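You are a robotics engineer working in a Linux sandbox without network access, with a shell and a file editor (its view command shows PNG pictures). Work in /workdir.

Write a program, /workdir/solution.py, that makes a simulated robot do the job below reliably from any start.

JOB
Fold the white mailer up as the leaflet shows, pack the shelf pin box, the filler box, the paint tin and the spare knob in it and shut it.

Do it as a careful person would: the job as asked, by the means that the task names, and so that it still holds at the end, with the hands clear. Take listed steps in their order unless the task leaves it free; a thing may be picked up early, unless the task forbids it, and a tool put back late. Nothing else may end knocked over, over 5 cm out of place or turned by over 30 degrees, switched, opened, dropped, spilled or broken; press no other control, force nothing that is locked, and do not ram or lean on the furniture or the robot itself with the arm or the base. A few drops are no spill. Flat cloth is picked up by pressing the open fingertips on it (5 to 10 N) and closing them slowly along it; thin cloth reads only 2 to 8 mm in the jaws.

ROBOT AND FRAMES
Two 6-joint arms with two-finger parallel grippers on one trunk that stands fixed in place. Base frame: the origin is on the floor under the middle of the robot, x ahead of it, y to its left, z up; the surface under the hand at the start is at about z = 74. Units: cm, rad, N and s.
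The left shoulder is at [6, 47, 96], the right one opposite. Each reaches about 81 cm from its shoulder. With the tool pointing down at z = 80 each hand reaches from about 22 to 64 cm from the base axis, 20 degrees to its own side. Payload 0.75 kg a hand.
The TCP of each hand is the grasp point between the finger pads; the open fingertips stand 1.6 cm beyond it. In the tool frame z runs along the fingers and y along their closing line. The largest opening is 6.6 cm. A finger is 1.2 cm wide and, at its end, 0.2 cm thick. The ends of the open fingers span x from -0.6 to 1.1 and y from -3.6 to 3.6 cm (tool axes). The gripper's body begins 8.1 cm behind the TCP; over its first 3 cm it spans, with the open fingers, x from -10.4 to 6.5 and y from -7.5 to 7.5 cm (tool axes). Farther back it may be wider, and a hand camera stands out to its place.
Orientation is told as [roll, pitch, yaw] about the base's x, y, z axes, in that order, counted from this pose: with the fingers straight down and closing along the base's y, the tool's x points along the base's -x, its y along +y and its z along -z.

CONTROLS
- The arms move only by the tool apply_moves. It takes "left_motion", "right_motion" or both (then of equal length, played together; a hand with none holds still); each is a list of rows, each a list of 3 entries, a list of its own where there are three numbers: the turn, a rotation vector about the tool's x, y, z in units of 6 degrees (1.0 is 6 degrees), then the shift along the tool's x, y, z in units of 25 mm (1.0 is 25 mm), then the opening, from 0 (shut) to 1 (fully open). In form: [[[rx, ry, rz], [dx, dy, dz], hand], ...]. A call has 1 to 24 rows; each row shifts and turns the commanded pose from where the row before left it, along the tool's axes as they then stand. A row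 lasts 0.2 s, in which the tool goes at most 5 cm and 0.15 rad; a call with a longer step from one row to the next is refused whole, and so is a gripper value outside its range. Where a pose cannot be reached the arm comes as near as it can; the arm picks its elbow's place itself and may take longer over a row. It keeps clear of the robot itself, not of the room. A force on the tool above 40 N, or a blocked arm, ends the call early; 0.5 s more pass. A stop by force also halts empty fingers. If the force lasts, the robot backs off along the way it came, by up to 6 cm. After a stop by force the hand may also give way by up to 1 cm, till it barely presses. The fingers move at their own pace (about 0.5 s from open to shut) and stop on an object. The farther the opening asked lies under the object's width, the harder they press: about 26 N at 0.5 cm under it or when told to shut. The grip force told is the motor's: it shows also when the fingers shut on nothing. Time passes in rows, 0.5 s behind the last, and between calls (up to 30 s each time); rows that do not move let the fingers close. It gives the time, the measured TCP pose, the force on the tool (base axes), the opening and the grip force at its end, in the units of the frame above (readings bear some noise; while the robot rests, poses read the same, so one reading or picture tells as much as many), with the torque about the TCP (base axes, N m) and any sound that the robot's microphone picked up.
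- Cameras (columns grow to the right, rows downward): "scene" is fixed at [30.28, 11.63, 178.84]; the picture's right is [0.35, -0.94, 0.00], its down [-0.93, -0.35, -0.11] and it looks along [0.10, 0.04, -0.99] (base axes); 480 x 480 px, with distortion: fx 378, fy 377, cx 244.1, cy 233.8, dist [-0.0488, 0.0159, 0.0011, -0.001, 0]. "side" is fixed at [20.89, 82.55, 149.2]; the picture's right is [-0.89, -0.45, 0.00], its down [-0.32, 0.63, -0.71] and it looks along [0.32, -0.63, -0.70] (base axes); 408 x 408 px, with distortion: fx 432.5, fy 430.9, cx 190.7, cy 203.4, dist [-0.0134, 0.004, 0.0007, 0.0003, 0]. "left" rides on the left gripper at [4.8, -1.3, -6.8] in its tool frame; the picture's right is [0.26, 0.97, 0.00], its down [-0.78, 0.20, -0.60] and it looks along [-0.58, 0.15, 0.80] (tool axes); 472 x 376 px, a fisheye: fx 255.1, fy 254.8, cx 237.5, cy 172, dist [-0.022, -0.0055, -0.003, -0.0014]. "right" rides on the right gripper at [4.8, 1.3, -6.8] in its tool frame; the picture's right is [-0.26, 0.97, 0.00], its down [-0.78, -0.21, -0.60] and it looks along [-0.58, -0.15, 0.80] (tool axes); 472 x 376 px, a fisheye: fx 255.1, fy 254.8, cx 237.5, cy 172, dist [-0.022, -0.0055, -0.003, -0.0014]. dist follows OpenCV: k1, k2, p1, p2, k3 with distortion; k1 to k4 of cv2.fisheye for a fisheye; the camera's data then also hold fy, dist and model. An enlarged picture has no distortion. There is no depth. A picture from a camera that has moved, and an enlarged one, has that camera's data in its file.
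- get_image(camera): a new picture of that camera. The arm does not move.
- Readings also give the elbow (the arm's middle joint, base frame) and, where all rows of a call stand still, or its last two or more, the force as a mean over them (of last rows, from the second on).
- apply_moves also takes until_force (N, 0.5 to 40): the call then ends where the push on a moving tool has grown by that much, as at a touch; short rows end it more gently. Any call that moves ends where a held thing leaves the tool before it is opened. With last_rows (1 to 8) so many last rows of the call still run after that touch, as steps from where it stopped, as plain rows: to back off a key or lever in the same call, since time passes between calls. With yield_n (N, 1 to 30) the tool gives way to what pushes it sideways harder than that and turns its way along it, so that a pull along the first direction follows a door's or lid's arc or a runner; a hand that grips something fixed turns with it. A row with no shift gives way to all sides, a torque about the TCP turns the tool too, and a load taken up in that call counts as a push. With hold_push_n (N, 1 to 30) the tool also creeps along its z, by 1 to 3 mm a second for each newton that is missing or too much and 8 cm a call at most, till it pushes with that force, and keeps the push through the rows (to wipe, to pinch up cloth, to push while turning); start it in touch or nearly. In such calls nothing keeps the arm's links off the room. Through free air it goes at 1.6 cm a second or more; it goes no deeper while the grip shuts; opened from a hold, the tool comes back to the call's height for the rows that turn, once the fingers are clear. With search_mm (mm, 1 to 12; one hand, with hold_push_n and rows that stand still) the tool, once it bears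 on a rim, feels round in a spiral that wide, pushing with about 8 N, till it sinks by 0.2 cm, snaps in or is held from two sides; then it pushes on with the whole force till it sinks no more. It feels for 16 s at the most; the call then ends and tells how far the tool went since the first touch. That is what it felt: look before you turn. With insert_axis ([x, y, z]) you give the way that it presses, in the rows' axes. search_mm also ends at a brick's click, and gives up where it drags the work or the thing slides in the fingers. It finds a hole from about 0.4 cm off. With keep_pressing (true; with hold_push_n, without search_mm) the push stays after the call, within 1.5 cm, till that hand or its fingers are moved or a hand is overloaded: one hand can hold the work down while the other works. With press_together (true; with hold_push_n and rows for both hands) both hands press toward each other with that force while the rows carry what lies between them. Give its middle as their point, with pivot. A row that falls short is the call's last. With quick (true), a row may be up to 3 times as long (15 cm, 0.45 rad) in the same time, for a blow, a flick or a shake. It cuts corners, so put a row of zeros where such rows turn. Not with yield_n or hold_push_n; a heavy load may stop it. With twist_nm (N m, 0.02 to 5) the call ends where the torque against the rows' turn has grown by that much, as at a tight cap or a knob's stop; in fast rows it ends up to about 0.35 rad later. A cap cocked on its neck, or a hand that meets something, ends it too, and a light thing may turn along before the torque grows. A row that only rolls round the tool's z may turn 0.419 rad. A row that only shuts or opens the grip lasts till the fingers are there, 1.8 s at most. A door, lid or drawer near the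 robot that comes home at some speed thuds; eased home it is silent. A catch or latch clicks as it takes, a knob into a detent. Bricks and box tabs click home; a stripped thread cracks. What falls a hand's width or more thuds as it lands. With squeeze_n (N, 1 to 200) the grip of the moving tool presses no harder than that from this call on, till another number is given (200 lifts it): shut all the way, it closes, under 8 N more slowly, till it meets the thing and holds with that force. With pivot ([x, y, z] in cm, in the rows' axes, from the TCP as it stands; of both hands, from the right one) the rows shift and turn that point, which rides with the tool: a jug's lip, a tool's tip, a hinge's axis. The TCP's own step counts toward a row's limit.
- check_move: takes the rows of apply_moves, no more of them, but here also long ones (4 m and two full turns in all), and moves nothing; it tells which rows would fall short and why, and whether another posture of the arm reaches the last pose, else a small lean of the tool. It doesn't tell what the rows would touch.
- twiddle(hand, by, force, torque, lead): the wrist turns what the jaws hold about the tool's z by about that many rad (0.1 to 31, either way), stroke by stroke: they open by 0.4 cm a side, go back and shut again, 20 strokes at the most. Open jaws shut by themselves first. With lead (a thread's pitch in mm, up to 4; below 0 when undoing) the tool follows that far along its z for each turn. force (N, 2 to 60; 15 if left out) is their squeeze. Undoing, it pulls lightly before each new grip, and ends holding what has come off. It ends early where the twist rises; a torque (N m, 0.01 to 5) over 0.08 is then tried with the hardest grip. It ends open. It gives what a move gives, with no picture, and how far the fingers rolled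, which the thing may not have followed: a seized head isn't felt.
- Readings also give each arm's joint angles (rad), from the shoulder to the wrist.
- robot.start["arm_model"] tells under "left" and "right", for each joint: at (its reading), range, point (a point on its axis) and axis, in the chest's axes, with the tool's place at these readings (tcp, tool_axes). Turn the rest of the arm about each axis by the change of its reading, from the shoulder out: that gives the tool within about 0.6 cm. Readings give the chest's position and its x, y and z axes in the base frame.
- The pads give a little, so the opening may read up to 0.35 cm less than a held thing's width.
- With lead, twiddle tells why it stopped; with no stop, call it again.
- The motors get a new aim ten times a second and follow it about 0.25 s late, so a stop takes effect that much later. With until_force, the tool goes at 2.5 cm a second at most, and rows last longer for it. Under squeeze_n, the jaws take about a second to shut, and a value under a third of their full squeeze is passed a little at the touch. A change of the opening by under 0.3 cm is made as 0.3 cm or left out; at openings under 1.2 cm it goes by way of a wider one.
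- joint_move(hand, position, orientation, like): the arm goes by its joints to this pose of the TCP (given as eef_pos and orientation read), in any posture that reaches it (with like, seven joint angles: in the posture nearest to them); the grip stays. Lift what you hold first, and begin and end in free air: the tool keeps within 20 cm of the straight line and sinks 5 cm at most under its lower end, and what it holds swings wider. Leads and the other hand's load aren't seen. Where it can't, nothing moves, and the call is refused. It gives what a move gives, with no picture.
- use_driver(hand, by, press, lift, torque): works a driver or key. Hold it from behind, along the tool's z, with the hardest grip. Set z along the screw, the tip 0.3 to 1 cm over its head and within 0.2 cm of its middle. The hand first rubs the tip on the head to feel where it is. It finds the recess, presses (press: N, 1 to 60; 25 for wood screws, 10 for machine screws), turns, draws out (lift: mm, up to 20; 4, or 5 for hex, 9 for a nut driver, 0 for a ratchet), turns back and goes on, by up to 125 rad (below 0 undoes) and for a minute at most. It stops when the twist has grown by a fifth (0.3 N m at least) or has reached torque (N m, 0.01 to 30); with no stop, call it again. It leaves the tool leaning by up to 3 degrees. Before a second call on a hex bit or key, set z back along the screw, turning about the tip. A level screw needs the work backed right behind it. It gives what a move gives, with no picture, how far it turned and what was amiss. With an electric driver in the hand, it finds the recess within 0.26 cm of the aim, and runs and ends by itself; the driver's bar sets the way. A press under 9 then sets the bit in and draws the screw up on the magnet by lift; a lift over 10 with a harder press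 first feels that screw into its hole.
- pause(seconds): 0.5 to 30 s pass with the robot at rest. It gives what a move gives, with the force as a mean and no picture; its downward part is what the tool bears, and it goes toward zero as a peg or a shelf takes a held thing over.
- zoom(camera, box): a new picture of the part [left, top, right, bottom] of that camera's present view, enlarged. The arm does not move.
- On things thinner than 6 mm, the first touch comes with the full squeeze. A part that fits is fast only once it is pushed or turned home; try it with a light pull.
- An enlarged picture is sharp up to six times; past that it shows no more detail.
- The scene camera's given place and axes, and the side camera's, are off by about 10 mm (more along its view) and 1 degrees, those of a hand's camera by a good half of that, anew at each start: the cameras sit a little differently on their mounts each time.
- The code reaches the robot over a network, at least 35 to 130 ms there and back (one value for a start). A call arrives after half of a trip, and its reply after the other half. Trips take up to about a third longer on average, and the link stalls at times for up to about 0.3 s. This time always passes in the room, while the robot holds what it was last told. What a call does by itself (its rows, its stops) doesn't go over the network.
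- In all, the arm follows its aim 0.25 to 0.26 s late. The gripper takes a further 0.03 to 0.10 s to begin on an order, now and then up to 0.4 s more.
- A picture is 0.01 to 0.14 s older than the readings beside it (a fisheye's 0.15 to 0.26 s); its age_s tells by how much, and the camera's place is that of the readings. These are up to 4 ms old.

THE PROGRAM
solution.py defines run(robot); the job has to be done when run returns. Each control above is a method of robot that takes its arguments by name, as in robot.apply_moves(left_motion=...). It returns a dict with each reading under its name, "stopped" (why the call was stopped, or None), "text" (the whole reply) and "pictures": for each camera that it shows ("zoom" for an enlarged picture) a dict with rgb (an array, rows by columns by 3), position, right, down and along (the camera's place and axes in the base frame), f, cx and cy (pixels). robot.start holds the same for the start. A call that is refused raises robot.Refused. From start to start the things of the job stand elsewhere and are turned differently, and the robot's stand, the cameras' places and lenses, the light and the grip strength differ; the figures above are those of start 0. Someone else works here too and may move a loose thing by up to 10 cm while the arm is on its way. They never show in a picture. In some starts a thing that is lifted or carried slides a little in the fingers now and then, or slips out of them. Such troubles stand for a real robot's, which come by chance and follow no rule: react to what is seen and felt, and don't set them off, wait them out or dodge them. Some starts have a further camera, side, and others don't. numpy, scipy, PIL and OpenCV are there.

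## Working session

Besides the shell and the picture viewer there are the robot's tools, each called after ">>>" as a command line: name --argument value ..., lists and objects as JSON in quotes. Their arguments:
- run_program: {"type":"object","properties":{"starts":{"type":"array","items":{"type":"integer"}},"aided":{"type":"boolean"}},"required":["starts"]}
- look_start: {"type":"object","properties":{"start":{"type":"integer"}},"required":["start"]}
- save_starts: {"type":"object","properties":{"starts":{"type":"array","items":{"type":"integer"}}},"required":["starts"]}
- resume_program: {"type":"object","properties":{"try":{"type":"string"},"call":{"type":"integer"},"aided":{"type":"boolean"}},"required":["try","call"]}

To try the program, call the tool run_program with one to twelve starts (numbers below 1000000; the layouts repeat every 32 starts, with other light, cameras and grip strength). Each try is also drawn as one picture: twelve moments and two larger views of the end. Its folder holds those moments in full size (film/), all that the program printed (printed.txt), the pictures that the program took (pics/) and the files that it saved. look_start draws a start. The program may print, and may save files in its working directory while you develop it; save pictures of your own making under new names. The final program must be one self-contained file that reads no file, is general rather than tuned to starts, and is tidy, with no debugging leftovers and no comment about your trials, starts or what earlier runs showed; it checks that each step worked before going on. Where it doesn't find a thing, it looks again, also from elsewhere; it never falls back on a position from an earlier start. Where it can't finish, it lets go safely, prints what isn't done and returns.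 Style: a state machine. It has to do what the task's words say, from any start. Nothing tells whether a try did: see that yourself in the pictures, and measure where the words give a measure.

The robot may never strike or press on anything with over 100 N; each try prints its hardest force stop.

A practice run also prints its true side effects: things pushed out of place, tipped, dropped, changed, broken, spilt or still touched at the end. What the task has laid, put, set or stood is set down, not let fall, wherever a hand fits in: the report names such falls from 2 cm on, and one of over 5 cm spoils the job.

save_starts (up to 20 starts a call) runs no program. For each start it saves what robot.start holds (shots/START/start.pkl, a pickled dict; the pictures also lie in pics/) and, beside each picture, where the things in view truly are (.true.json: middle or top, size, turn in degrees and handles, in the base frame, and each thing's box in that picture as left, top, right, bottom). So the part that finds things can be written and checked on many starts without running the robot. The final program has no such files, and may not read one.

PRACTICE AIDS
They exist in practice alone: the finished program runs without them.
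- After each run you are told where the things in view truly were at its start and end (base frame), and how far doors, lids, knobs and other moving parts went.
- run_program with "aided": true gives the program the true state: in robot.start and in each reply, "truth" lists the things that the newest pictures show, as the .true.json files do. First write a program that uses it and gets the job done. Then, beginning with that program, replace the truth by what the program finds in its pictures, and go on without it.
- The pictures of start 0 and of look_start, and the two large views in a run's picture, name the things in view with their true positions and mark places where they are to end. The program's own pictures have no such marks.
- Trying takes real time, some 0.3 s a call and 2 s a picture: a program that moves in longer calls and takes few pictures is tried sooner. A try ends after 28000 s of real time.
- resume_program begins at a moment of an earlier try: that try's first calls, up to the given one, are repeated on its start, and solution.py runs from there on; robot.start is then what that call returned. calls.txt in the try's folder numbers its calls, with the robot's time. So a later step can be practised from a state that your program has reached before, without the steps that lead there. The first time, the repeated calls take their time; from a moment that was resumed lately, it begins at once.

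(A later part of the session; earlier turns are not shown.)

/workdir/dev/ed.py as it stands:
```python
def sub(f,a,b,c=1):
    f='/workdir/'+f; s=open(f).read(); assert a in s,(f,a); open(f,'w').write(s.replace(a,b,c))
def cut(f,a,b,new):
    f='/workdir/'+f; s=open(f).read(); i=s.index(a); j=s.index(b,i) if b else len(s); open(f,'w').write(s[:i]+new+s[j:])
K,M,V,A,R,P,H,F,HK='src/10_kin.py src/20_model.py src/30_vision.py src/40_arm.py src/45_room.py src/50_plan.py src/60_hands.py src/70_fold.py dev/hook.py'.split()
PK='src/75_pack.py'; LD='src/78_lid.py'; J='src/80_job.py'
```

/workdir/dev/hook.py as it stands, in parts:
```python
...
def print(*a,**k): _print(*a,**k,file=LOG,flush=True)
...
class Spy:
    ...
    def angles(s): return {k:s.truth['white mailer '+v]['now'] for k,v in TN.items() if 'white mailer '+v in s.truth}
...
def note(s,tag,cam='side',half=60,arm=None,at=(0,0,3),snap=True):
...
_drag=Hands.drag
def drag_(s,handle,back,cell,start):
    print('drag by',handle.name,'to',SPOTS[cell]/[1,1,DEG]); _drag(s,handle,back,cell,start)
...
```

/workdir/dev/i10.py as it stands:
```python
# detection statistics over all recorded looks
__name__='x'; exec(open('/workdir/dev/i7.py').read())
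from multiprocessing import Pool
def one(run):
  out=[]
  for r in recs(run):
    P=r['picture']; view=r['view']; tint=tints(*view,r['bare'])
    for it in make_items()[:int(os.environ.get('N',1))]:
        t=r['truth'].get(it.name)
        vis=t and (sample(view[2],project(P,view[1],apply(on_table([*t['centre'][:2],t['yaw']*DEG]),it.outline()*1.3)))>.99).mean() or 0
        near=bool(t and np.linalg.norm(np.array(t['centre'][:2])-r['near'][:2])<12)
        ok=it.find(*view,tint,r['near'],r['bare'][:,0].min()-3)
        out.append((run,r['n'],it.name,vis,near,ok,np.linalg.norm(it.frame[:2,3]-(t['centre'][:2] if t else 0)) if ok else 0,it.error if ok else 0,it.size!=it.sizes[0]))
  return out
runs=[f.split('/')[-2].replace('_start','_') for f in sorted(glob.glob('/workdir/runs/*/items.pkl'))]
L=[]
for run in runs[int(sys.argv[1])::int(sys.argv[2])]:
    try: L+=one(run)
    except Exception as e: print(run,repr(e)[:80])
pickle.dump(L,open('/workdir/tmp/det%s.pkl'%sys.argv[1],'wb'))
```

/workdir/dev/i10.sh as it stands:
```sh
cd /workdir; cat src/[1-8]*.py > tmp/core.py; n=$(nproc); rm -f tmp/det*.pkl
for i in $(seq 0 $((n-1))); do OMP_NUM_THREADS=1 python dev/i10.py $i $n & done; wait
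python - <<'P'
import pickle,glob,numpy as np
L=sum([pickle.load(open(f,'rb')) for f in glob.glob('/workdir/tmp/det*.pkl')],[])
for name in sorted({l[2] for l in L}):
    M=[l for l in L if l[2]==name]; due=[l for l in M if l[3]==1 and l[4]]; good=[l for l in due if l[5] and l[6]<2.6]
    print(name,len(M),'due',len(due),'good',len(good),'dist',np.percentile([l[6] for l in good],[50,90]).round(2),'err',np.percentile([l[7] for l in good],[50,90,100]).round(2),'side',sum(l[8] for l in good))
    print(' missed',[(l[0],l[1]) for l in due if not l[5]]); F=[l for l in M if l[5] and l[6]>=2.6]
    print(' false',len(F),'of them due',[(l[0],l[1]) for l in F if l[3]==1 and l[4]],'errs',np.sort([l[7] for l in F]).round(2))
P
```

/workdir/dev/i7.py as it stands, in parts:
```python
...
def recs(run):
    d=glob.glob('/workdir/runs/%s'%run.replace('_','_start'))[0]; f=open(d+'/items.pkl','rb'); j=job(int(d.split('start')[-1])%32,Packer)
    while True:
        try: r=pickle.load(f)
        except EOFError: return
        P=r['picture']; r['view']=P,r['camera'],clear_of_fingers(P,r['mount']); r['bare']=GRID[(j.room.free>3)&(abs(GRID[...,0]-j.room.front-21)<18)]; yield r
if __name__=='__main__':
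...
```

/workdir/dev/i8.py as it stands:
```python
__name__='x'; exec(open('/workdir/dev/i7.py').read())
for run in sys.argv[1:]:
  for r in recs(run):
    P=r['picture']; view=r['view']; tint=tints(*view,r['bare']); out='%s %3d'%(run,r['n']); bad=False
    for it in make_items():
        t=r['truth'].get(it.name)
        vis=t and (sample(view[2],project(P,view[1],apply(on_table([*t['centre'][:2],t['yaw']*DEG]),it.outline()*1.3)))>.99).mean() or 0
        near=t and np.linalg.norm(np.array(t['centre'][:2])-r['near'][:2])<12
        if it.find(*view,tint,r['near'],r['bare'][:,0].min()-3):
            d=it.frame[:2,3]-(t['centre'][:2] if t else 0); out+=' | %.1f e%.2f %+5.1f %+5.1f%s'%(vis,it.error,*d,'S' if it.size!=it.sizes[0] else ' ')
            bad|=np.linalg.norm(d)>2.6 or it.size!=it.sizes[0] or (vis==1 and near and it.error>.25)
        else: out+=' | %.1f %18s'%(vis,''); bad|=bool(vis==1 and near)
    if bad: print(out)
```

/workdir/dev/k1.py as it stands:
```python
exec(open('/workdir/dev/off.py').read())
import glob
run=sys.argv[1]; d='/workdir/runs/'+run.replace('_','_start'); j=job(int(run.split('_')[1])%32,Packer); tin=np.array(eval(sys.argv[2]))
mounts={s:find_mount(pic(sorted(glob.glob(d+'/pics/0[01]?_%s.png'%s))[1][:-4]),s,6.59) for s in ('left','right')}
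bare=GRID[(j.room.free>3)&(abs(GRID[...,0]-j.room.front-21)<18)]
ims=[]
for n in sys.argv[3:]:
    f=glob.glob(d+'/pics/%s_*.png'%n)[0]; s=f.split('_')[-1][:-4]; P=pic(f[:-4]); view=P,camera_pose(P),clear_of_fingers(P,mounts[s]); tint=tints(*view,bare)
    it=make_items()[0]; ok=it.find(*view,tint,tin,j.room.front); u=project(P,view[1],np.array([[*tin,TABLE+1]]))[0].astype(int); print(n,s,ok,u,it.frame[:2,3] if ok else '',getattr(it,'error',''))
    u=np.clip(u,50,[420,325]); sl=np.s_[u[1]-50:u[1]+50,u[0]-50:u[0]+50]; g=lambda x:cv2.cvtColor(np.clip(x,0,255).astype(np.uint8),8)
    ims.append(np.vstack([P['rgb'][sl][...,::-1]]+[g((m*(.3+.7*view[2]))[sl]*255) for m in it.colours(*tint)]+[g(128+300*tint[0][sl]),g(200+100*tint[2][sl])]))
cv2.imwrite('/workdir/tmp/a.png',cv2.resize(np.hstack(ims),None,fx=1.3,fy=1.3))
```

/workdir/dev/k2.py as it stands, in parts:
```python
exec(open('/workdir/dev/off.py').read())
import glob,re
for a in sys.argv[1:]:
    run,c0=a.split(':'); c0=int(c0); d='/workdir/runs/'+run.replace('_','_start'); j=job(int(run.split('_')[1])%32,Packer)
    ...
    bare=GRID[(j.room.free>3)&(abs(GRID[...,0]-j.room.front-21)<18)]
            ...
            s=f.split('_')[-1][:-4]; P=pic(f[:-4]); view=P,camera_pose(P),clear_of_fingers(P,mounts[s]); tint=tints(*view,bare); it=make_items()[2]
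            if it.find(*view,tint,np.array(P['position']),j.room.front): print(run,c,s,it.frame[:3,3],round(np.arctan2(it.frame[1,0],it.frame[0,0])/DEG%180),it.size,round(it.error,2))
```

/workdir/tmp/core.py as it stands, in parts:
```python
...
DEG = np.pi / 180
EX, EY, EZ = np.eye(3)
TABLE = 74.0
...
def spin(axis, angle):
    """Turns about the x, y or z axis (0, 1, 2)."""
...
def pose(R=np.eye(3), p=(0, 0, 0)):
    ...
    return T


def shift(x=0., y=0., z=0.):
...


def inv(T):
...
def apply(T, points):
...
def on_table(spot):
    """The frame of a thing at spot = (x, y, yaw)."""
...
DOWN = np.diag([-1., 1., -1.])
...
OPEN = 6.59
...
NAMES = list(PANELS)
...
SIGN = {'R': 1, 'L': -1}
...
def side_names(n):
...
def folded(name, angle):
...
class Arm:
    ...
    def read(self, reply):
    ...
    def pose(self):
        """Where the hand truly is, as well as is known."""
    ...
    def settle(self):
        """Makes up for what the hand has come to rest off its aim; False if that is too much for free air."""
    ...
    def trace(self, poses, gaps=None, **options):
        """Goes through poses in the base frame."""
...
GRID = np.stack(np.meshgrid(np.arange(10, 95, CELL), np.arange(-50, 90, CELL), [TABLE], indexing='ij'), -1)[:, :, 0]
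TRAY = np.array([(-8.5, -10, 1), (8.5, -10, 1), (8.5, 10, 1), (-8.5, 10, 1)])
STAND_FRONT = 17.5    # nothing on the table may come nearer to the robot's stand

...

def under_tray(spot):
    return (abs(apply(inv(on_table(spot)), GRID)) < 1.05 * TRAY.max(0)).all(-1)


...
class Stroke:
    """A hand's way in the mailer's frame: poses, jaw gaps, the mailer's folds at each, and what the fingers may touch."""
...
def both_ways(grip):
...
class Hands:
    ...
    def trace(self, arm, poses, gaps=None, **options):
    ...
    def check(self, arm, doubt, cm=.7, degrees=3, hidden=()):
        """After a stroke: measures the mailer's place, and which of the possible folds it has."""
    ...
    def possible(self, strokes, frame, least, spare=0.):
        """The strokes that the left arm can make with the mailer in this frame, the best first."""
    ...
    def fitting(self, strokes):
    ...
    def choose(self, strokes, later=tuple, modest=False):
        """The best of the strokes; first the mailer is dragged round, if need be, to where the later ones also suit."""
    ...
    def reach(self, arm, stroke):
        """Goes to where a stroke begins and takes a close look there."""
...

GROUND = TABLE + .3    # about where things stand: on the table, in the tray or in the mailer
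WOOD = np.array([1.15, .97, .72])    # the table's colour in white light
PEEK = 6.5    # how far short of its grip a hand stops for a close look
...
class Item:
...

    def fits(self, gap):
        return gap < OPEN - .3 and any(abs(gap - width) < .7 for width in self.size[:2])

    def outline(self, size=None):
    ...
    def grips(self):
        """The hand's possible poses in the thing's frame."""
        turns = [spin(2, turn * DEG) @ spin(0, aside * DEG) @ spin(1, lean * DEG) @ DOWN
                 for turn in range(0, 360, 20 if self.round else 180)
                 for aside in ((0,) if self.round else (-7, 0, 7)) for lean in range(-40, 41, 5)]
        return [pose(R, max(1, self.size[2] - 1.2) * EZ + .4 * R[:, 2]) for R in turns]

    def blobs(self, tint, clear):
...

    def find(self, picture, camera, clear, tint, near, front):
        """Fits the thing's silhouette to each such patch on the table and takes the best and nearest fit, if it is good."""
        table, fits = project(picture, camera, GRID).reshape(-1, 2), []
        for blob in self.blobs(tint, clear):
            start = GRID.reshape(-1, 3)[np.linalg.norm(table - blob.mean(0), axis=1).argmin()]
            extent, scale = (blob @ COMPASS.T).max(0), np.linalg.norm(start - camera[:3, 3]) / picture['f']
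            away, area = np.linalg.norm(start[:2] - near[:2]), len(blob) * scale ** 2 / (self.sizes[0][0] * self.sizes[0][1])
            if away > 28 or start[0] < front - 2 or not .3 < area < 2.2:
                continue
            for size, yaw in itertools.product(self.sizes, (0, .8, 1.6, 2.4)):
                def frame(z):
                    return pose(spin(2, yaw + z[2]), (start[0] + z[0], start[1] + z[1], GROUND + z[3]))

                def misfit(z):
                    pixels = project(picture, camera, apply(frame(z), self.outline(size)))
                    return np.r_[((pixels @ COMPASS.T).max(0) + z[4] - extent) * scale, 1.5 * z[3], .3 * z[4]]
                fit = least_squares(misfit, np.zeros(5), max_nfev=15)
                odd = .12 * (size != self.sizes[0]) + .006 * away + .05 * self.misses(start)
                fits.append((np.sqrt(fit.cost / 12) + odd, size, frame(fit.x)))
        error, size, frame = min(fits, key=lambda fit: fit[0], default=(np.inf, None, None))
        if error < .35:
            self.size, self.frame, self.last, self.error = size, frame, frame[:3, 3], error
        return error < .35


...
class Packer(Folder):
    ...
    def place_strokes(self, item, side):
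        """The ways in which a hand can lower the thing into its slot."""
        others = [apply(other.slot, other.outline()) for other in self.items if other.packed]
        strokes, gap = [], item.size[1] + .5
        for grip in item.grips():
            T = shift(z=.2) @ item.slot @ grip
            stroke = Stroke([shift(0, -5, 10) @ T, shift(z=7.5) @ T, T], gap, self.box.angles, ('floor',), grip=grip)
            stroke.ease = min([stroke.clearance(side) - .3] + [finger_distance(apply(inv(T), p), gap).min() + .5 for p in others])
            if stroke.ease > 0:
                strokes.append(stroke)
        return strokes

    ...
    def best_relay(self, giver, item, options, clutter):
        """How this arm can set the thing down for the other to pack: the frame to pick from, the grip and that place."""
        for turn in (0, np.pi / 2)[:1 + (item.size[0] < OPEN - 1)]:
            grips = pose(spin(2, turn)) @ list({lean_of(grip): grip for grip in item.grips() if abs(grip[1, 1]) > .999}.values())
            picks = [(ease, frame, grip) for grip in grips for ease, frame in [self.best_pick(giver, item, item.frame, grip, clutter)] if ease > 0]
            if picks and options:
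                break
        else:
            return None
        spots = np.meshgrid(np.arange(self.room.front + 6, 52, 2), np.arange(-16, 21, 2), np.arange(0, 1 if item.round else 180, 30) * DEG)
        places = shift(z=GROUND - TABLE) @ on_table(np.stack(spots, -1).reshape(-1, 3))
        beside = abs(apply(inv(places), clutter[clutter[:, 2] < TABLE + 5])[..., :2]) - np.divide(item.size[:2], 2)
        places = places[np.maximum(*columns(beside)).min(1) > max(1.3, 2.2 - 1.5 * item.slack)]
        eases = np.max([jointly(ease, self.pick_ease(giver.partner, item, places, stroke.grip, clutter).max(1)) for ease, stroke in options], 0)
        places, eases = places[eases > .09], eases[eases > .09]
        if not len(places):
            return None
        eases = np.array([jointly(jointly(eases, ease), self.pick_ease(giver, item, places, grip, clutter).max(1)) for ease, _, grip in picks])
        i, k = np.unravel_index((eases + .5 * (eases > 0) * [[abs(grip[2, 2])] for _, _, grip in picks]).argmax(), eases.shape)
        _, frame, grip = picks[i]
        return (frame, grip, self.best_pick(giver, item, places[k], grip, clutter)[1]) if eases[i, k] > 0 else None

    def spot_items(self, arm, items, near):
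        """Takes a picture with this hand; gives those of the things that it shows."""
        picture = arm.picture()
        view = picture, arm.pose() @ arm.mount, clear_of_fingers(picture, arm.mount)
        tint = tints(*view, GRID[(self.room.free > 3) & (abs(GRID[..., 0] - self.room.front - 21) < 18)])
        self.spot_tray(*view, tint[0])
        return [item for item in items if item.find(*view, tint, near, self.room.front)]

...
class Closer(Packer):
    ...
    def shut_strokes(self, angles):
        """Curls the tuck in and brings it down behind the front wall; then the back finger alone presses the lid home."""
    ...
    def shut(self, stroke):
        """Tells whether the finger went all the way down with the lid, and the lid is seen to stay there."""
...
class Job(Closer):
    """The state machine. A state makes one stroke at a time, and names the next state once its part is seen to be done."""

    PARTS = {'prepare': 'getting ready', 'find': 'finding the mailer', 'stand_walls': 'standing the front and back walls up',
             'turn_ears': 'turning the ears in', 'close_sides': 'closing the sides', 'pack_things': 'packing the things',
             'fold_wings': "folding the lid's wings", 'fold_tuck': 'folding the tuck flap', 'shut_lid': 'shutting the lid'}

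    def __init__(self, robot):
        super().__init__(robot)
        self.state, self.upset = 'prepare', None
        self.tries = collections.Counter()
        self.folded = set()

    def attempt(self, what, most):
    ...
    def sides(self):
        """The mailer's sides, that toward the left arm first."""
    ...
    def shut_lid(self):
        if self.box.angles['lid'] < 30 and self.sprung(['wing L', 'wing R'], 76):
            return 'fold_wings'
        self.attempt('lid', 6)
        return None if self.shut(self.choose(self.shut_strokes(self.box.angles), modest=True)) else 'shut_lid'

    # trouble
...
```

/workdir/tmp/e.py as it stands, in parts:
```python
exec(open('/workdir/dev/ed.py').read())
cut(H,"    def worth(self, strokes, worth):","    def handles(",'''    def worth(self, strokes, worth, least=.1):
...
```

```bash
cd /workdir && python - <<'E'
exec(open('/workdir/dev/ed.py').read())
sub(PK,"GROUND = TABLE + .3    # about where things stand: on the table, in the tray or in the mailer\n","")
sub(PK,"""        return [pose(R, max(1, self.size[2] - 1.2) * EZ + .4 * R[:, 2]) for R in turns]
""","""        return [pose(R, self.grip_height() * EZ + .4 * R[:, 2]) for R in turns]

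    def grip_height(self):
        return max(1, self.size[2] - 1.2)
""")
sub(PK,"""    def fits(self, gap):
        return .7 < gap < 3.5
""","""    def grip_height(self):
        return .65 if self.size == self.sizes[0] else 1

    def fits(self, gap):
        return .7 < gap < 3.5
""")
sub(PK,"tint, near, front):","tint, near, room):")
sub(PK,"start[0] < front - 2 or not .3 < area < 2.2:\n                continue\n","start[0] < room.front - 2 or not .3 < area < 2.2:\n                continue\n            start = start + TRAY_FLOOR * under_tray(room.tray, [start])[0] * EZ\n")
sub(PK,"return pose(spin(2, yaw + z[2]), (start[0] + z[0], start[1] + z[1], GROUND + z[3]))","return pose(spin(2, yaw + z[3]), start + z[:3])")
sub(PK,"1.5 * z[3], .3 * z[4]]","1.5 * z[2], .3 * z[4]]")
sub(PK,"shift(z=GROUND - TABLE) @","shift(z=.2) @")
sub(PK,"near, self.room.front)]","near, self.room)]")
sub(R,"""def under_tray(spot):
    return (abs(apply(inv(on_table(spot)), GRID))""","""def under_tray(spot, points=GRID):
    return (abs(apply(inv(on_table(spot)), points))""")
sub(R,"STAND_FRONT = 17.5","TRAY_FLOOR = .4\nSTAND_FRONT = 17.5")
open(LD if LD.startswith('/') else '/workdir/'+LD,'a').write('''
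    def ridge_strokes(self, angles, n):
        """Sets the ends of the shut fingers down across the inner edge of a closed side's top."""
        turns = [spin(0, along * DEG) @ spin(1, -SIGN[n] * inward * DEG) @ DOWN for along in (0, -20, 20) for inward in (8, 18, 30)]
        return [Stroke([shift(z=z) @ T for z in (5, 1, 0)], [OPEN, 0, 0], angles, NAMES)
                for R in turns for T in both_ways(pose(R, (SIGN[n] * 8.25, 0, 6.1)))]

    def press(self, stroke):
        arm = self.left
        self.reach(arm, stroke)
        self.trace(arm, stroke.poses[1:2], 0)
        arm.settle()
        self.trace(arm, stroke.poses[2:], push=13, speed=.3)
        self.note('ridge')
        arm.push = 0.
        self.trace(arm, stroke.poses[:1])
''')
sub(J,"'shut_lid': 'shutting the lid'}","'shut_lid': 'shutting the lid',\n             'press_sides': 'pressing the sides home'}")
sub(J,"""        return None if self.shut(self.choose(self.shut_strokes(self.box.angles), modest=True)) else 'shut_lid'
""","""        return 'press_sides' if self.shut(self.choose(self.shut_strokes(self.box.angles), modest=True)) else 'shut_lid'

    def press_sides(self):
        \"\"\"A side whose tabs have clicked in may still stand a little proud of the lid.\"\"\"
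        n = next((n for n in self.sides() if 'top ' + n not in self.folded), None)
        if n is None:
            self.check(self.left, 6)
            return None if self.box.angles['lid'] > 83 else 'shut_lid'
        strokes = self.fitting(self.ridge_strokes(self.box.angles, n))
        stroke = next(self.possible(strokes, self.box.frame, .02), None)
        if stroke:
            self.press(stroke)
        self.folded.add('top ' + n)
        return 'press_sides'
""")
for f in ('dev/i10.py','dev/i8.py'): sub(f,"r['bare'][:,0].min()-3","r['room']")
sub('dev/i7.py',"; yield r","; r['room']=j.room; yield r")
for f in ('dev/k1.py','dev/k2.py'): sub(f,",j.room.front)",",j.room)")
sub(HK,"def drag_(","_press=Closer.press\ndef press_(s,stroke): _press(s,stroke); print('   TOPS',{k:v for k,v in s.robot.angles().items() if k[:3]=='top'},stroke.poses[2,:3,3],stroke.poses[2,:3,2])\nCloser.press=press_\ndef drag_(")
E
grep -n "Item.fits" -B3 -A3 dev/hook.py | head -5 >/dev/null; N=4 sh dev/i10.sh; sh dev/all.sh "0 1 5 12"; grep -h TOPS tmp/d{0,1,5,12}/log.txt; cat dev/all.sh
```

```text
filler box 427 due 106 good 106 dist [0.44 0.87] err [0.1  0.14 0.21] side 0
 missed []
 false 0 of them due [] errs []
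paint tin 427 due 141 good 136 dist [0.47 0.88] err [0.15 0.21 0.34] side 0
 missed [('064_6', 454), ('064_6', 464), ('067_42', 478), ('067_63', 633), ('064_7', 526)]
 false 1 of them due [] errs [0.32]
shelf pin box 427 due 132 good 132 dist [0.44 0.87] err [0.14 0.18 0.23] side 0
 missed []
 false 0 of them due [] errs []
spare knob 427 due 158 good 158 dist [0.46 0.8 ] err [0.09 0.13 0.23] side 0
 missed []
 false 1 of them due [] errs [0.32]
0 FAKE ok 448 calls 589.7999999999971 drags 8 pressing the sides home: zero-size array to reduction operation minimum which has no identity at _amin < clearance < fitting < press_sides < step ValueError END t=590 cpu=25 wall=27
1 FAKE ok 470 calls 633.6000000000071 drags 9 pressing the sides home: zero-size array to reduction operation minimum which has no identity at _amin < clearance < fitting < press_sides < step ValueError END t=634 cpu=26 wall=28
5 FAKE ok 467 calls 629.4000000000061 drags 8 pressing the sides home: zero-size array to reduction operation minimum which has no identity at _amin < clearance < fitting < press_sides < step ValueError END t=629 cpu=25 wall=25
12 FAKE ok 490 calls 636.8000000000078 drags 7 pressing the sides home: zero-size array to reduction operation minimum which has no identity at _amin < clearance < fitting < press_sides < step ValueError END t=637 cpu=27 wall=27
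# usage: all.sh "starts"
cd /workdir; export OMP_NUM_THREADS=1; cat src/[1-8]*.py > tmp/core.py; cat tmp/core.py dev/hook.py dev/e6.py > solution.py
echo $1 | tr ' ' '\n' | xargs -P2 -I{} sh -c 'TROUBLES=${TR:-1} WD=/workdir/tmp/d{} python dev/fake.py {} > tmp/o{}.txt 2>&1; echo {} $(grep -v "FAKE limit" tmp/o{}.txt | tail -1 | cut -c1-150) drags $(grep -c "^drag" tmp/d{}/log.txt) $(grep -h "Troub\|   at\|END" tmp/d{}/log.txt | sed "s/Trouble while//" | awk "!s[\$0]++" | cut -c1-110)'
```

```bash
cd /workdir && python - <<'E'
exec(open('/workdir/dev/ed.py').read())
sub(LD,"[OPEN, 0, 0], angles, NAMES)","[OPEN, 0, 0], angles, ('lid', *side_names(n)))")
E
sh dev/all.sh "0 1 5 12 7 9"; grep -h TOPS tmp/d{0,1,5,12,7,9}/log.txt
```

```text
0 FAKE ok 458 calls 596.9999999999987 drags 8 END t=597 cpu=24 wall=24
1 FAKE ok 478 calls 642.6000000000091 drags 9 END t=643 cpu=25 wall=26
5 FAKE ok 472 calls 635.4000000000075 drags 8 END t=635 cpu=23 wall=23
12 FAKE ok 496 calls 642.000000000009 drags 7 END t=642 cpu=25 wall=26
7 FAKE ok 490 calls 645.8000000000098 drags 9 END t=646 cpu=25 wall=26
9 FAKE ok 529 calls 728.8000000000287 drags 9 END t=729 cpu=29 wall=29
   TOPS {'top L': 0} [8.25 0.   6.1 ] [ 0.14  0.   -0.99]
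   TOPS {'top L': 0} [-8.25  0.    6.1 ] [-0.31  0.   -0.95]
   TOPS {'top L': 0} [8.25 0.   6.1 ] [ 0.14  0.   -0.99]
   TOPS {'top L': 0} [-8.25  0.    6.1 ] [-0.31  0.   -0.95]
   TOPS {'top L': 0} [8.25 0.   6.1 ] [ 0.14  0.   -0.99]
   TOPS {'top L': 0} [-8.25  0.    6.1 ] [-0.14  0.   -0.99]
   TOPS {} [8.25 0.   6.1 ] [ 0.14  0.   -0.99]
   TOPS {} [-8.25  0.    6.1 ] [-0.5  -0.3  -0.81]
   TOPS {'top L': 0} [-8.25  0.    6.1 ] [-0.14  0.   -0.99]
   TOPS {'top L': 0} [8.25 0.   6.1 ] [ 0.14  0.   -0.99]
   TOPS {'top L': 0, 'top R': 0} [-8.25  0.    6.1 ] [-0.14  0.   -0.99]
   TOPS {'top L': 0, 'top R': 0} [8.25 0.   6.1 ] [ 0.5   0.   -0.87]
```

>>> run_program --starts '[84,95,105,108,112,113,114,115,117,118,119,120]' --aided true

```text
start 84: the program ran to its end; ended at 1350 s after 769 calls; force stops 0; side effects: none; picture: runs/090_start84/film.png
truly, at the start (base frame, cm): white mailer middle [45.7, 27.2, 74.1], turned -71.0 degrees; shelf pin box middle [40.0, -13.8, 75.4], turned 101.0 degrees; white mailer inside top [46.1, 27.3, 74.3], turned -71.0 degrees; filler box middle [39.8, -6.0, 75.3], turned -176.0 degrees; paint tin middle [49.5, -12.6, 75.5], turned 97.0 degrees; spare knob middle [48.9, -5.1, 75.5], turned 97.0 degrees; shallow blue tray middle [44.2, -9.5, 74.7], turned 97.0 degrees; white mailer right front ear middle [41.6, 14.2, 74.1], turned to -0.0 degrees (shut 90.0, open 0.0); white mailer front wall middle [37.9, 24.4, 74.1], turned to 0.0 degrees (shut 90.0, open 0.0); white mailer right outer wall middle [49.6, 16.1, 74.1], turned to -0.0 degrees (shut 90.0, open 0.0); white mailer right wall top middle [50.6, 13.0, 74.1], turned to 0.0 degrees (shut 90.0, open 0.0); white mailer left front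 ear middle [34.4, 34.7, 74.1], turned to -0.0 degrees (shut 90.0, open 0.0); white mailer right inner wall middle [51.7, 10.0, 74.1], turned to 0.0 degrees (shut 90.0, open 0.0); white mailer left outer wall middle [41.9, 38.3, 74.1], turned to -0.0 degrees (shut 90.0, open 0.0); white mailer right back ear middle [57.0, 19.6, 74.1], turned to 0.0 degrees (shut 90.0, open 0.0); white mailer back wall middle [53.6, 29.9, 74.1], turned to -0.0 degrees (shut 90.0, open 0.0)
truly, at the end (base frame, cm): white mailer middle [45.3, 13.7, 74.2], turned 135.0 degrees; shelf pin box middle [42.3, 15.8, 75.3], turned -132.0 degrees; white mailer inside top [45.0, 13.5, 74.3], turned 135.0 degrees; filler box middle [48.2, 10.2, 75.2], turned -135.0 degrees; paint tin middle [43.9, 11.5, 75.4], turned 160.0 degrees; spare knob middle [47.5, 13.7, 75.4], turned -167.0 degrees; white mailer right wall top middle [39.2, 19.7, 79.9], turned to 94.2 degrees (shut 90.0, open 0.0); white mailer right front ear middle [41.4, 21.9, 76.9], turned to 89.5 degrees (shut 90.0, open 0.0); white mailer right outer wall middle [39.0, 19.9, 77.1], turned to 89.5 degrees (shut 90.0, open 0.0); white mailer right lid wing middle [39.8, 19.0, 77.6], turned to 93.5 degrees (shut 90.0, open 0.0); white mailer right inner wall middle [39.5, 19.4, 77.1], turned to 85.1 degrees (shut 90.0, open 0.0); white mailer right back ear middle [37.1, 17.6, 76.9], turned to 89.5 degrees (shut 90.0, open 0.0); white mailer front wall middle [49.1, 17.6, 77.0], turned to 89.2 degrees (shut 90.0, open 0.0); white mailer tuck flap middle [48.9, 17.4, 76.9], turned to 88.3 degrees (shut 90.0, open 0.0); white mailer lid middle [45.2, 13.7, 79.7], turned to 91.2 degrees (shut 90.0, open 0.0)
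truly, parts that move: white mailer right front ear turns from 90 (shut) to 0 (open) degrees: -0 at the start, -8.9 to 155.3 on the way, 89.5 at the end; white mailer front wall turns from 90 (shut) to 0 (open) degrees: 0 at the start, -2.2 to 139.4 on the way, 89.2 at the end; white mailer right outer wall turns from 90 (shut) to 0 (open) degrees: -0 at the start, -0 to 90.5 on the way, 89.5 at the end; white mailer right wall top turns from 90 (shut) to 0 (open) degrees: 0 at the start, -0.7 to 99.4 on the way, 94.2 at the end; white mailer left front ear turns from 90 (shut) to 0 (open) degrees: -0 at the start, -6.6 to 151.6 on the way, 89.5 at the end; white mailer right inner wall turns from 90 (shut) to 0 (open) degrees: 0 at the start, -0.5 to 100.4 on the way, 85.1 at the end; white mailer left outer wall turns from 90 (shut) to 0 (open) degrees: -0 at the start, -0 to 90.5 on the way, 89.6 at the end; white mailer right back ear turns from 90 (shut) to 0 (open) degrees: 0 at the start, -4.3 to 153.4 on the way, 89.5 at the end

start 95: the program ran to its end; ended at 1240 s after 694 calls; force stops 0; side effects: none; picture: runs/090_start95/film.png
truly, at the start (base frame, cm): white mailer middle [44.1, 35.2, 74.1], turned -133.0 degrees; shelf pin box middle [40.2, -7.2, 75.4], turned 80.0 degrees; white mailer inside top [44.4, 35.0, 74.3], turned -133.0 degrees; filler box middle [42.8, 0.1, 75.3], turned 163.0 degrees; paint tin middle [49.5, -9.5, 75.5], turned 76.0 degrees; spare knob middle [51.7, -2.3, 75.5], turned 76.0 degrees; white mailer right wall top middle [33.9, 24.3, 74.1], turned to 0.0 degrees (shut 90.0, open 0.0); white mailer right outer wall middle [36.1, 26.6, 74.1], turned to -0.0 degrees (shut 90.0, open 0.0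); white mailer right inner wall middle [31.8, 21.9, 74.1], turned to 0.0 degrees (shut 90.0, open 0.0); white mailer right front ear middle [30.7, 32.8, 74.1], turned to -0.0 degrees (shut 90.0, open 0.0); white mailer right back ear middle [42.7, 21.7, 74.1], turned to 0.0 degrees (shut 90.0, open 0.0); white mailer front wall middle [38.1, 40.9, 74.1], turned to 0.0 degrees (shut 90.0, open 0.0); white mailer back wall middle [50.2, 29.6, 74.1], turned to -0.0 degrees (shut 90.0, open 0.0); white mailer right lid wing middle [49.5, 16.8, 74.1], turned to 0.0 degrees (shut 90.0, open 0.0); shallow blue tray middle [45.7, -4.7, 74.7], turned 76.0 degrees; white mailer lid middle [56.2, 24.0, 74.1], turned to -0.0 degrees (shut 90.0, open 0.0)
truly, at the end (base frame, cm): white mailer middle [44.7, 17.0, 74.1], turned 138.0 degrees; shelf pin box middle [40.9, 18.6, 75.3], turned 45.0 degrees; white mailer inside top [44.4, 16.7, 74.3], turned 138.0 degrees; filler box middle [47.4, 13.5, 75.2], turned 47.0 degrees; paint tin middle [43.5, 14.6, 75.4], turned -131.0 degrees; spare knob middle [45.8, 17.7, 75.4], turned 71.0 degrees; white mailer right wall top middle [38.3, 22.7, 79.9], turned to 93.2 degrees (shut 90.0, open 0.0); white mailer right front ear middle [40.4, 25.0, 77.0], turned to 89.5 degrees (shut 90.0, open 0.0); white mailer right outer wall middle [38.1, 23.0, 77.1], turned to 89.5 degrees (shut 90.0, open 0.0); white mailer right lid wing middle [39.0, 22.0, 77.6], turned to 93.6 degrees (shut 90.0, open 0.0); white mailer right inner wall middle [38.6, 22.5, 77.1], turned to 86.1 degrees (shut 90.0, open 0.0); white mailer right back ear middle [36.3, 20.5, 76.9], turned to 89.5 degrees (shut 90.0, open 0.0); white mailer front wall middle [48.3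, 21.1, 77.0], turned to 89.1 degrees (shut 90.0, open 0.0); white mailer lid middle [44.6, 17.0, 79.7], turned to 91.2 degrees (shut 90.0, open 0.0); white mailer tuck flap middle [48.1, 20.9, 76.9], turned to 88.4 degrees (shut 90.0, open 0.0); white mailer back wall middle [41.1, 13.1, 77.1], turned to 91.3 degrees (shut 90.0, open 0.0)
truly, parts that move: white mailer right wall top turns from 90 (shut) to 0 (open) degrees: 0 at the start, -0.1 to 99 on the way, 93.2 at the end; white mailer right outer wall turns from 90 (shut) to 0 (open) degrees: -0 at the start, -0.1 to 90.5 on the way, 89.5 at the end; white mailer right inner wall turns from 90 (shut) to 0 (open) degrees: 0 at the start, -0.2 to 108.9 on the way, 86.1 at the end; white mailer right front ear turns from 90 (shut) to 0 (open) degrees: -0 at the start, -7.5 to 158.4 on the way, 89.5 at the end; white mailer right back ear turns from 90 (shut) to 0 (open) degrees: 0 at the start, -1.4 to 156.3 on the way, 89.5 at the end; white mailer front wall turns from 90 (shut) to 0 (open) degrees: 0 at the start, 0 to 138.7 on the way, 89.1 at the end; white mailer back wall turns from 90 (shut) to 0 (open) degrees: -0 at the start, -0.3 to 138.3 on the way, 91.3 at the end; white mailer right lid wing turns from 90 (shut) to 0 (open) degrees: 0 at the start, -0.4 to 159.9 on the way, 93.6 at the end

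start 105: the program ran to its end; ended at 1348 s after 754 calls; force stops 0; side effects: none; picture: runs/090_start105/film.png
truly, at the start (base frame, cm): white mailer middle [46.1, 20.5, 74.1], turned -67.0 degrees; shelf pin box middle [47.5, -12.7, 75.4], turned -14.0 degrees; white mailer inside top [46.5, 20.6, 74.3], turned -67.0 degrees; filler box middle [54.6, -15.8, 75.3], turned 69.0 degrees; paint tin middle [44.5, -21.8, 75.5], turned -18.0 degrees; spare knob middle [51.6, -24.5, 75.5], turned -18.0 degrees; shallow blue tray middle [49.5, -18.4, 74.7], turned -18.0 degrees; white mailer front wall middle [38.5, 17.2, 74.1], turned to 0.0 degrees (shut 90.0, open 0.0); white mailer right front ear middle [42.8, 7.3, 74.1], turned to -0.0 degrees (shut 90.0, open 0.0); white mailer left front ear middle [34.3, 27.3, 74.1], turned to -0.0 degrees (shut 90.0, open 0.0); white mailer right outer wall middle [50.7, 9.7, 74.1], turned to -0.0 degrees (shut 90.0, open 0.0); white mailer left outer wall middle [41.5, 31.3, 74.1], turned to -0.0 degrees (shut 90.0, open 0.0); white mailer right wall top middle [52.0, 6.7, 74.1], turned to 0.0 degrees (shut 90.0, open 0.0); white mailer left wall top middle [40.2, 34.3, 74.1], turned to 0.0 degrees (shut 90.0, open 0.0); white mailer right inner wall middle [53.2, 3.8, 74.1], turned to 0.0 degrees (shut 90.0, open 0.0); white mailer back wall middle [53.7, 23.7, 74.1], turned to -0.0 degrees (shut 90.0, open 0.0)
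truly, at the end (base frame, cm): white mailer middle [47.8, 12.5, 74.2], turned -50.0 degrees; shelf pin box middle [50.3, 10.3, 75.3], turned 41.0 degrees; white mailer inside top [48.1, 12.8, 74.3], turned -50.0 degrees; filler box middle [44.7, 16.5, 75.2], turned 40.0 degrees; paint tin middle [49.3, 15.1, 75.4], turned -132.0 degrees; spare knob middle [46.2, 12.6, 75.4], turned 175.0 degrees; white mailer left wall top middle [42.3, 19.0, 79.9], turned to 93.9 degrees (shut 90.0, open 0.0); white mailer left back ear middle [44.6, 20.9, 76.9], turned to 89.5 degrees (shut 90.0, open 0.0); white mailer left outer wall middle [42.1, 19.3, 77.1], turned to 89.5 degrees (shut 90.0, open 0.0); white mailer left lid wing middle [43.0, 18.4, 77.6], turned to 93.3 degrees (shut 90.0, open 0.0); white mailer left inner wall middle [42.6, 18.7, 77.1], turned to 85.4 degrees (shut 90.0, open 0.0); shallow blue tray middle [49.7, -18.4, 74.7], turned -17.0 degrees; white mailer left front ear middle [40.0, 17.0, 76.9], turned to 89.5 degrees (shut 90.0, open 0.0); white mailer lid middle [47.9, 12.6, 79.7], turned to 91.2 degrees (shut 90.0, open 0.0); white mailer back wall middle [51.9, 16.0, 77.1], turned to 91.2 degrees (shut 90.0, open 0.0)
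truly, parts that move: white mailer front wall turns from 90 (shut) to 0 (open) degrees: 0 at the start, 0 to 140.2 on the way, 89.2 at the end; white mailer right front ear turns from 90 (shut) to 0 (open) degrees: -0 at the start, -10 to 152.6 on the way, 89.5 at the end; white mailer left front ear turns from 90 (shut) to 0 (open) degrees: -0 at the start, -10.2 to 158.8 on the way, 89.5 at the end; white mailer right outer wall turns from 90 (shut) to 0 (open) degrees: -0 at the start, -0.5 to 90.4 on the way, 89.6 at the end; white mailer left outer wall turns from 90 (shut) to 0 (open) degrees: -0 at the start, -0.8 to 90.5 on the way, 89.5 at the end; white mailer right wall top turns from 90 (shut) to 0 (open) degrees: 0 at the start, -0.1 to 99.6 on the way, 95 at the end; white mailer left wall top turns from 90 (shut) to 0 (open) degrees: 0 at the start, -0.1 to 99.4 on the way, 93.9 at the end; white mailer right inner wall turns from 90 (shut) to 0 (open) degrees: 0 at the start, 0 to 100.1 on the way, 85.4 at the end

start 108: the program ran to its end; ended at 1331 s after 779 calls; force stops 0; side effects: none; picture: runs/090_start108/film.png
truly, at the start (base frame, cm): white mailer middle [37.9, 25.6, 74.1], turned -151.0 degrees; shelf pin box middle [34.0, -23.4, 75.4], turned 123.0 degrees; white mailer inside top [38.1, 25.2, 74.3], turned -151.0 degrees; filler box middle [31.0, -16.3, 75.3], turned -154.0 degrees; paint tin middle [42.4, -18.7, 75.5], turned 119.0 degrees; spare knob middle [39.1, -11.9, 75.5], turned 119.0 degrees; white mailer right back ear middle [32.4, 13.2, 74.1], turned to 0.0 degrees (shut 90.0, open 0.0); white mailer right outer wall middle [27.7, 19.9, 74.1], turned to -0.0 degrees (shut 90.0, open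 0.0); white mailer right lid wing middle [37.4, 6.4, 74.1], turned to 0.0 degrees (shut 90.0, open 0.0); white mailer right wall top middle [24.8, 18.3, 74.1], turned to -0.0 degrees (shut 90.0, open 0.0); white mailer back wall middle [42.0, 18.3, 74.1], turned to -0.0 degrees (shut 90.0, open 0.0); white mailer right inner wall middle [22.1, 16.7, 74.1], turned to -0.0 degrees (shut 90.0, open 0.0); shallow blue tray middle [36.4, -17.8, 74.7], turned 119.0 degrees; white mailer lid middle [45.9, 11.2, 74.1], turned to -0.0 degrees (shut 90.0, open 0.0); white mailer right front ear middle [24.5, 27.4, 74.1], turned to -0.0 degrees (shut 90.0, open 0.0); white mailer tuck flap middle [49.7, 4.4, 74.1], turned to -0.0 degrees (shut 90.0, open 0.0)
truly, at the end (base frame, cm): white mailer middle [48.7, 13.5, 74.1], turned -50.0 degrees; shelf pin box middle [51.3, 11.3, 75.3], turned -141.0 degrees; white mailer inside top [49.0, 13.7, 74.3], turned -50.0 degrees; filler box middle [46.1, 17.1, 75.2], turned -141.0 degrees; paint tin middle [50.5, 15.6, 75.4], turned -155.0 degrees; spare knob middle [46.9, 13.6, 75.4], turned 168.0 degrees; white mailer left wall top middle [43.2, 20.0, 79.9], turned to 93.0 degrees (shut 90.0, open 0.0); white mailer left back ear middle [45.5, 21.9, 76.9], turned to 89.5 degrees (shut 90.0, open 0.0); shallow blue tray middle [36.1, -17.8, 74.7], turned 119.0 degrees; white mailer left outer wall middle [43.0, 20.2, 77.1], turned to 89.5 degrees (shut 90.0, open 0.0); white mailer left lid wing middle [43.9, 19.2, 77.6], turned to 94.6 degrees (shut 90.0, open 0.0); white mailer left inner wall middle [43.5, 19.7, 77.1], turned to 86.2 degrees (shut 90.0, open 0.0); white mailer left front ear middle [40.9, 18.0, 76.9], turned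 to 89.5 degrees (shut 90.0, open 0.0); white mailer lid middle [48.7, 13.5, 79.7], turned to 91.3 degrees (shut 90.0, open 0.0); white mailer back wall middle [52.8, 16.9, 77.1], turned to 91.2 degrees (shut 90.0, open 0.0)
truly, parts that move: white mailer right back ear turns from 90 (shut) to 0 (open) degrees: 0 at the start, -3.7 to 148.4 on the way, 89.5 at the end; white mailer right outer wall turns from 90 (shut) to 0 (open) degrees: -0 at the start, -0.5 to 90.4 on the way, 89.6 at the end; white mailer right lid wing turns from 90 (shut) to 0 (open) degrees: 0 at the start, -0.3 to 152.9 on the way, 89.4 at the end; white mailer right wall top turns from 90 (shut) to 0 (open) degrees: -0 at the start, -0.3 to 99.4 on the way, 83.1 at the end; white mailer back wall turns from 90 (shut) to 0 (open) degrees: -0 at the start, -0 to 137.3 on the way, 91.2 at the end; white mailer right inner wall turns from 90 (shut) to 0 (open) degrees: -0 at the start, -0.2 to 105.4 on the way, 96.1 at the end; white mailer lid turns from 90 (shut) to 0 (open) degrees: -0 at the start, -4 to 91.5 on the way, 91.3 at the end; white mailer right front ear turns from 90 (shut) to 0 (open) degrees: -0 at the start, -5.6 to 154.2 on the way, 89.5 at the end

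start 112: the program ran to its end; ended at 1285 s after 737 calls; force stops 0; side effects: none; picture: runs/090_start112/film.png
truly, at the start (base frame, cm): white mailer middle [39.1, 18.8, 74.1], turned -100.0 degrees; shelf pin box middle [37.2, -7.9, 75.4], turned -5.0 degrees; white mailer inside top [39.5, 18.8, 74.3], turned -100.0 degrees; filler box middle [44.7, -9.9, 75.3], turned 78.0 degrees; paint tin middle [35.8, -17.4, 75.5], turned -9.0 degrees; spare knob middle [43.1, -19.0, 75.5], turned -9.0 degrees; white mailer right front ear middle [29.3, 9.5, 74.1], turned to -0.0 degrees (shut 90.0, open 0.0); white mailer right outer wall middle [37.2, 7.2, 74.1], turned to -0.0 degrees (shut 90.0, open 0.0); white mailer right wall top middle [36.6, 4.0, 74.1], turned to 0.0 degrees (shut 90.0, open 0.0); white mailer front wall middle [30.9, 20.2, 74.1], turned to 0.0 degrees (shut 90.0, open 0.0); white mailer right inner wall middle [36.1, 0.9, 74.1], turned to 0.0 degrees (shut 90.0, open 0.0); white mailer right back ear middle [45.4, 6.8, 74.1], turned to 0.0 degrees (shut 90.0, open 0.0); white mailer back wall middle [47.3, 17.4, 74.1], turned to -0.0 degrees (shut 90.0, open 0.0); shallow blue tray middle [40.2, -13.2, 74.7], turned -9.0 degrees; white mailer left front ear middle [32.8, 30.9, 74.1], turned to -0.0 degrees (shut 90.0, open 0.0); white mailer left outer wall middle [41.0, 30.4, 74.1], turned to -0.0 degrees (shut 90.0, open 0.0)
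truly, at the end (base frame, cm): white mailer middle [44.4, 13.8, 74.1], turned 135.0 degrees; shelf pin box middle [41.9, 16.2, 75.3], turned -133.0 degrees; white mailer inside top [44.1, 13.5, 74.3], turned 135.0 degrees; filler box middle [47.8, 10.6, 75.2], turned 45.0 degrees; paint tin middle [43.5, 11.2, 75.4], turned -176.0 degrees; spare knob middle [46.9, 14.1, 75.4], turned 84.0 degrees; white mailer right wall top middle [38.4, 19.8, 79.9], turned to 94.2 degrees (shut 90.0, open 0.0); white mailer right front ear middle [40.5, 22.0, 76.9], turned to 89.5 degrees (shut 90.0, open 0.0); white mailer right outer wall middle [38.1, 20.0, 77.1], turned to 89.5 degrees (shut 90.0, open 0.0); white mailer right lid wing middle [38.9, 19.1, 77.6], turned to 89.9 degrees (shut 90.0, open 0.0); white mailer right inner wall middle [38.6, 19.5, 77.1], turned to 85.1 degrees (shut 90.0, open 0.0); white mailer right back ear middle [36.3, 17.7, 76.9], turned to 89.5 degrees (shut 90.0, open 0.0); shallow blue tray middle [41.0, -13.0, 74.7], turned -6.0 degrees; white mailer front wall middle [48.2, 17.7, 77.0], turned to 89.2 degrees (shut 90.0, open 0.0); white mailer tuck flap middle [48.0, 17.4, 76.9], turned to 88.2 degrees (shut 90.0, open 0.0); white mailer lid middle [44.4, 13.8, 79.7], turned to 91.3 degrees (shut 90.0, open 0.0)
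truly, parts that move: white mailer right front ear turns from 90 (shut) to 0 (open) degrees: -0 at the start, -8.5 to 156.3 on the way, 89.5 at the end; white mailer right outer wall turns from 90 (shut) to 0 (open) degrees: -0 at the start, -0 to 90.5 on the way, 89.5 at the end; white mailer right wall top turns from 90 (shut) to 0 (open) degrees: 0 at the start, -0.1 to 99.1 on the way, 94.2 at the end; white mailer front wall turns from 90 (shut) to 0 (open) degrees: 0 at the start, 0 to 139.2 on the way, 89.2 at the end; white mailer right inner wall turns from 90 (shut) to 0 (open) degrees: 0 at the start, 0 to 108.7 on the way, 85.1 at the end; white mailer right back ear turns from 90 (shut) to 0 (open) degrees: 0 at the start, -1.4 to 159.6 on the way, 89.5 at the end; white mailer back wall turns from 90 (shut) to 0 (open) degrees: -0 at the start, -0.2 to 138.4 on the way, 91.2 at the end; white mailer left front ear turns from 90 (shut) to 0 (open) degrees: -0 at the start, -7 to 158.4 on the way, 89.5 at the end

start 113: the program ran to its end; ended at 1303 s after 753 calls; force stops 0; side effects: none; picture: runs/090_start113/film.png
truly, at the start (base frame, cm): white mailer middle [39.3, 21.0, 74.1], turned 21.0 degrees; shelf pin box middle [41.7, -19.8, 75.4], turned -107.0 degrees; white mailer inside top [39.1, 21.4, 74.3], turned 21.0 degrees; filler box middle [38.2, -26.7, 75.3], turned -24.0 degrees; paint tin middle [32.7, -16.3, 75.5], turned -111.0 degrees; spare knob middle [29.7, -23.2, 75.5], turned -111.0 degrees; shallow blue tray middle [35.9, -21.5, 74.7], turned -111.0 degrees; white mailer left front ear middle [32.0, 9.5, 74.1], turned to -0.0 degrees (shut 90.0, open 0.0); white mailer left wall top middle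 [25.3, 15.7, 74.1], turned to -0.0 degrees (shut 90.0, open 0.0); white mailer left inner wall middle [22.3, 14.5, 74.1], turned to -0.0 degrees (shut 90.0, open 0.0); white mailer left outer wall middle [28.3, 16.8, 74.1], turned to -0.0 degrees (shut 90.0, open 0.0); white mailer front wall middle [42.2, 13.3, 74.1], turned to 0.0 degrees (shut 90.0, open 0.0); white mailer left back ear middle [26.2, 24.8, 74.1], turned to 0.0 degrees (shut 90.0, open 0.0); white mailer back wall middle [36.3, 28.8, 74.1], turned to -0.0 degrees (shut 90.0, open 0.0); white mailer right front ear middle [52.3, 17.2, 74.1], turned to -0.0 degrees (shut 90.0, open 0.0); white mailer left lid wing middle [24.2, 32.9, 74.1], turned to 0.0 degrees (shut 90.0, open 0.0)
truly, at the end (base frame, cm): white mailer middle [47.2, 15.5, 74.1], turned -54.0 degrees; shelf pin box middle [49.6, 12.7, 75.3], turned 35.0 degrees; white mailer inside top [47.5, 15.8, 74.3], turned -54.0 degrees; filler box middle [44.9, 19.9, 75.2], turned -146.0 degrees; paint tin middle [48.4, 17.8, 76.0], turned -12.0 degrees; spare knob middle [45.7, 15.2, 75.4], turned -158.0 degrees; white mailer left wall top middle [42.2, 22.4, 79.9], turned to 93.1 degrees (shut 90.0, open 0.0); white mailer left back ear middle [44.6, 24.2, 76.9], turned to 89.5 degrees (shut 90.0, open 0.0); white mailer left outer wall middle [42.0, 22.7, 77.1], turned to 89.5 degrees (shut 90.0, open 0.0); shallow blue tray middle [36.1, -21.4, 74.7], turned -111.0 degrees; white mailer left lid wing middle [42.8, 21.7, 77.6], turned to 93.8 degrees (shut 90.0, open 0.0); white mailer left inner wall middle [42.4, 22.1, 77.1], turned to 86.1 degrees (shut 90.0, open 0.0); white mailer left front ear middle [39.7, 20.6, 76.9], turned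 to 89.5 degrees (shut 90.0, open 0.0); white mailer lid middle [47.2, 15.6, 79.7], turned to 91.2 degrees (shut 90.0, open 0.0); white mailer back wall middle [51.5, 18.7, 77.1], turned to 91.3 degrees (shut 90.0, open 0.0); white mailer tuck flap middle [43.1, 12.5, 76.9], turned to 88.3 degrees (shut 90.0, open 0.0)
truly, parts that move: white mailer left front ear turns from 90 (shut) to 0 (open) degrees: -0 at the start, -8.5 to 156.2 on the way, 89.5 at the end; white mailer left wall top turns from 90 (shut) to 0 (open) degrees: -0 at the start, -0.1 to 99.2 on the way, 93.1 at the end; white mailer left inner wall turns from 90 (shut) to 0 (open) degrees: -0 at the start, -0 to 110.4 on the way, 86.1 at the end; white mailer left outer wall turns from 90 (shut) to 0 (open) degrees: -0 at the start, -0.1 to 90.5 on the way, 89.5 at the end; white mailer front wall turns from 90 (shut) to 0 (open) degrees: 0 at the start, 0 to 139.5 on the way, 89.1 at the end; white mailer left back ear turns from 90 (shut) to 0 (open) degrees: 0 at the start, -1.4 to 153.1 on the way, 89.5 at the end; white mailer back wall turns from 90 (shut) to 0 (open) degrees: -0 at the start, -0.4 to 138 on the way, 91.3 at the end; white mailer right front ear turns from 90 (shut) to 0 (open) degrees: -0 at the start, -9 to 156.2 on the way, 89.5 at the end

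start 114: the program ran to its end; ended at 1283 s after 712 calls; force stops 0; side effects: none; picture: runs/090_start114/film.png
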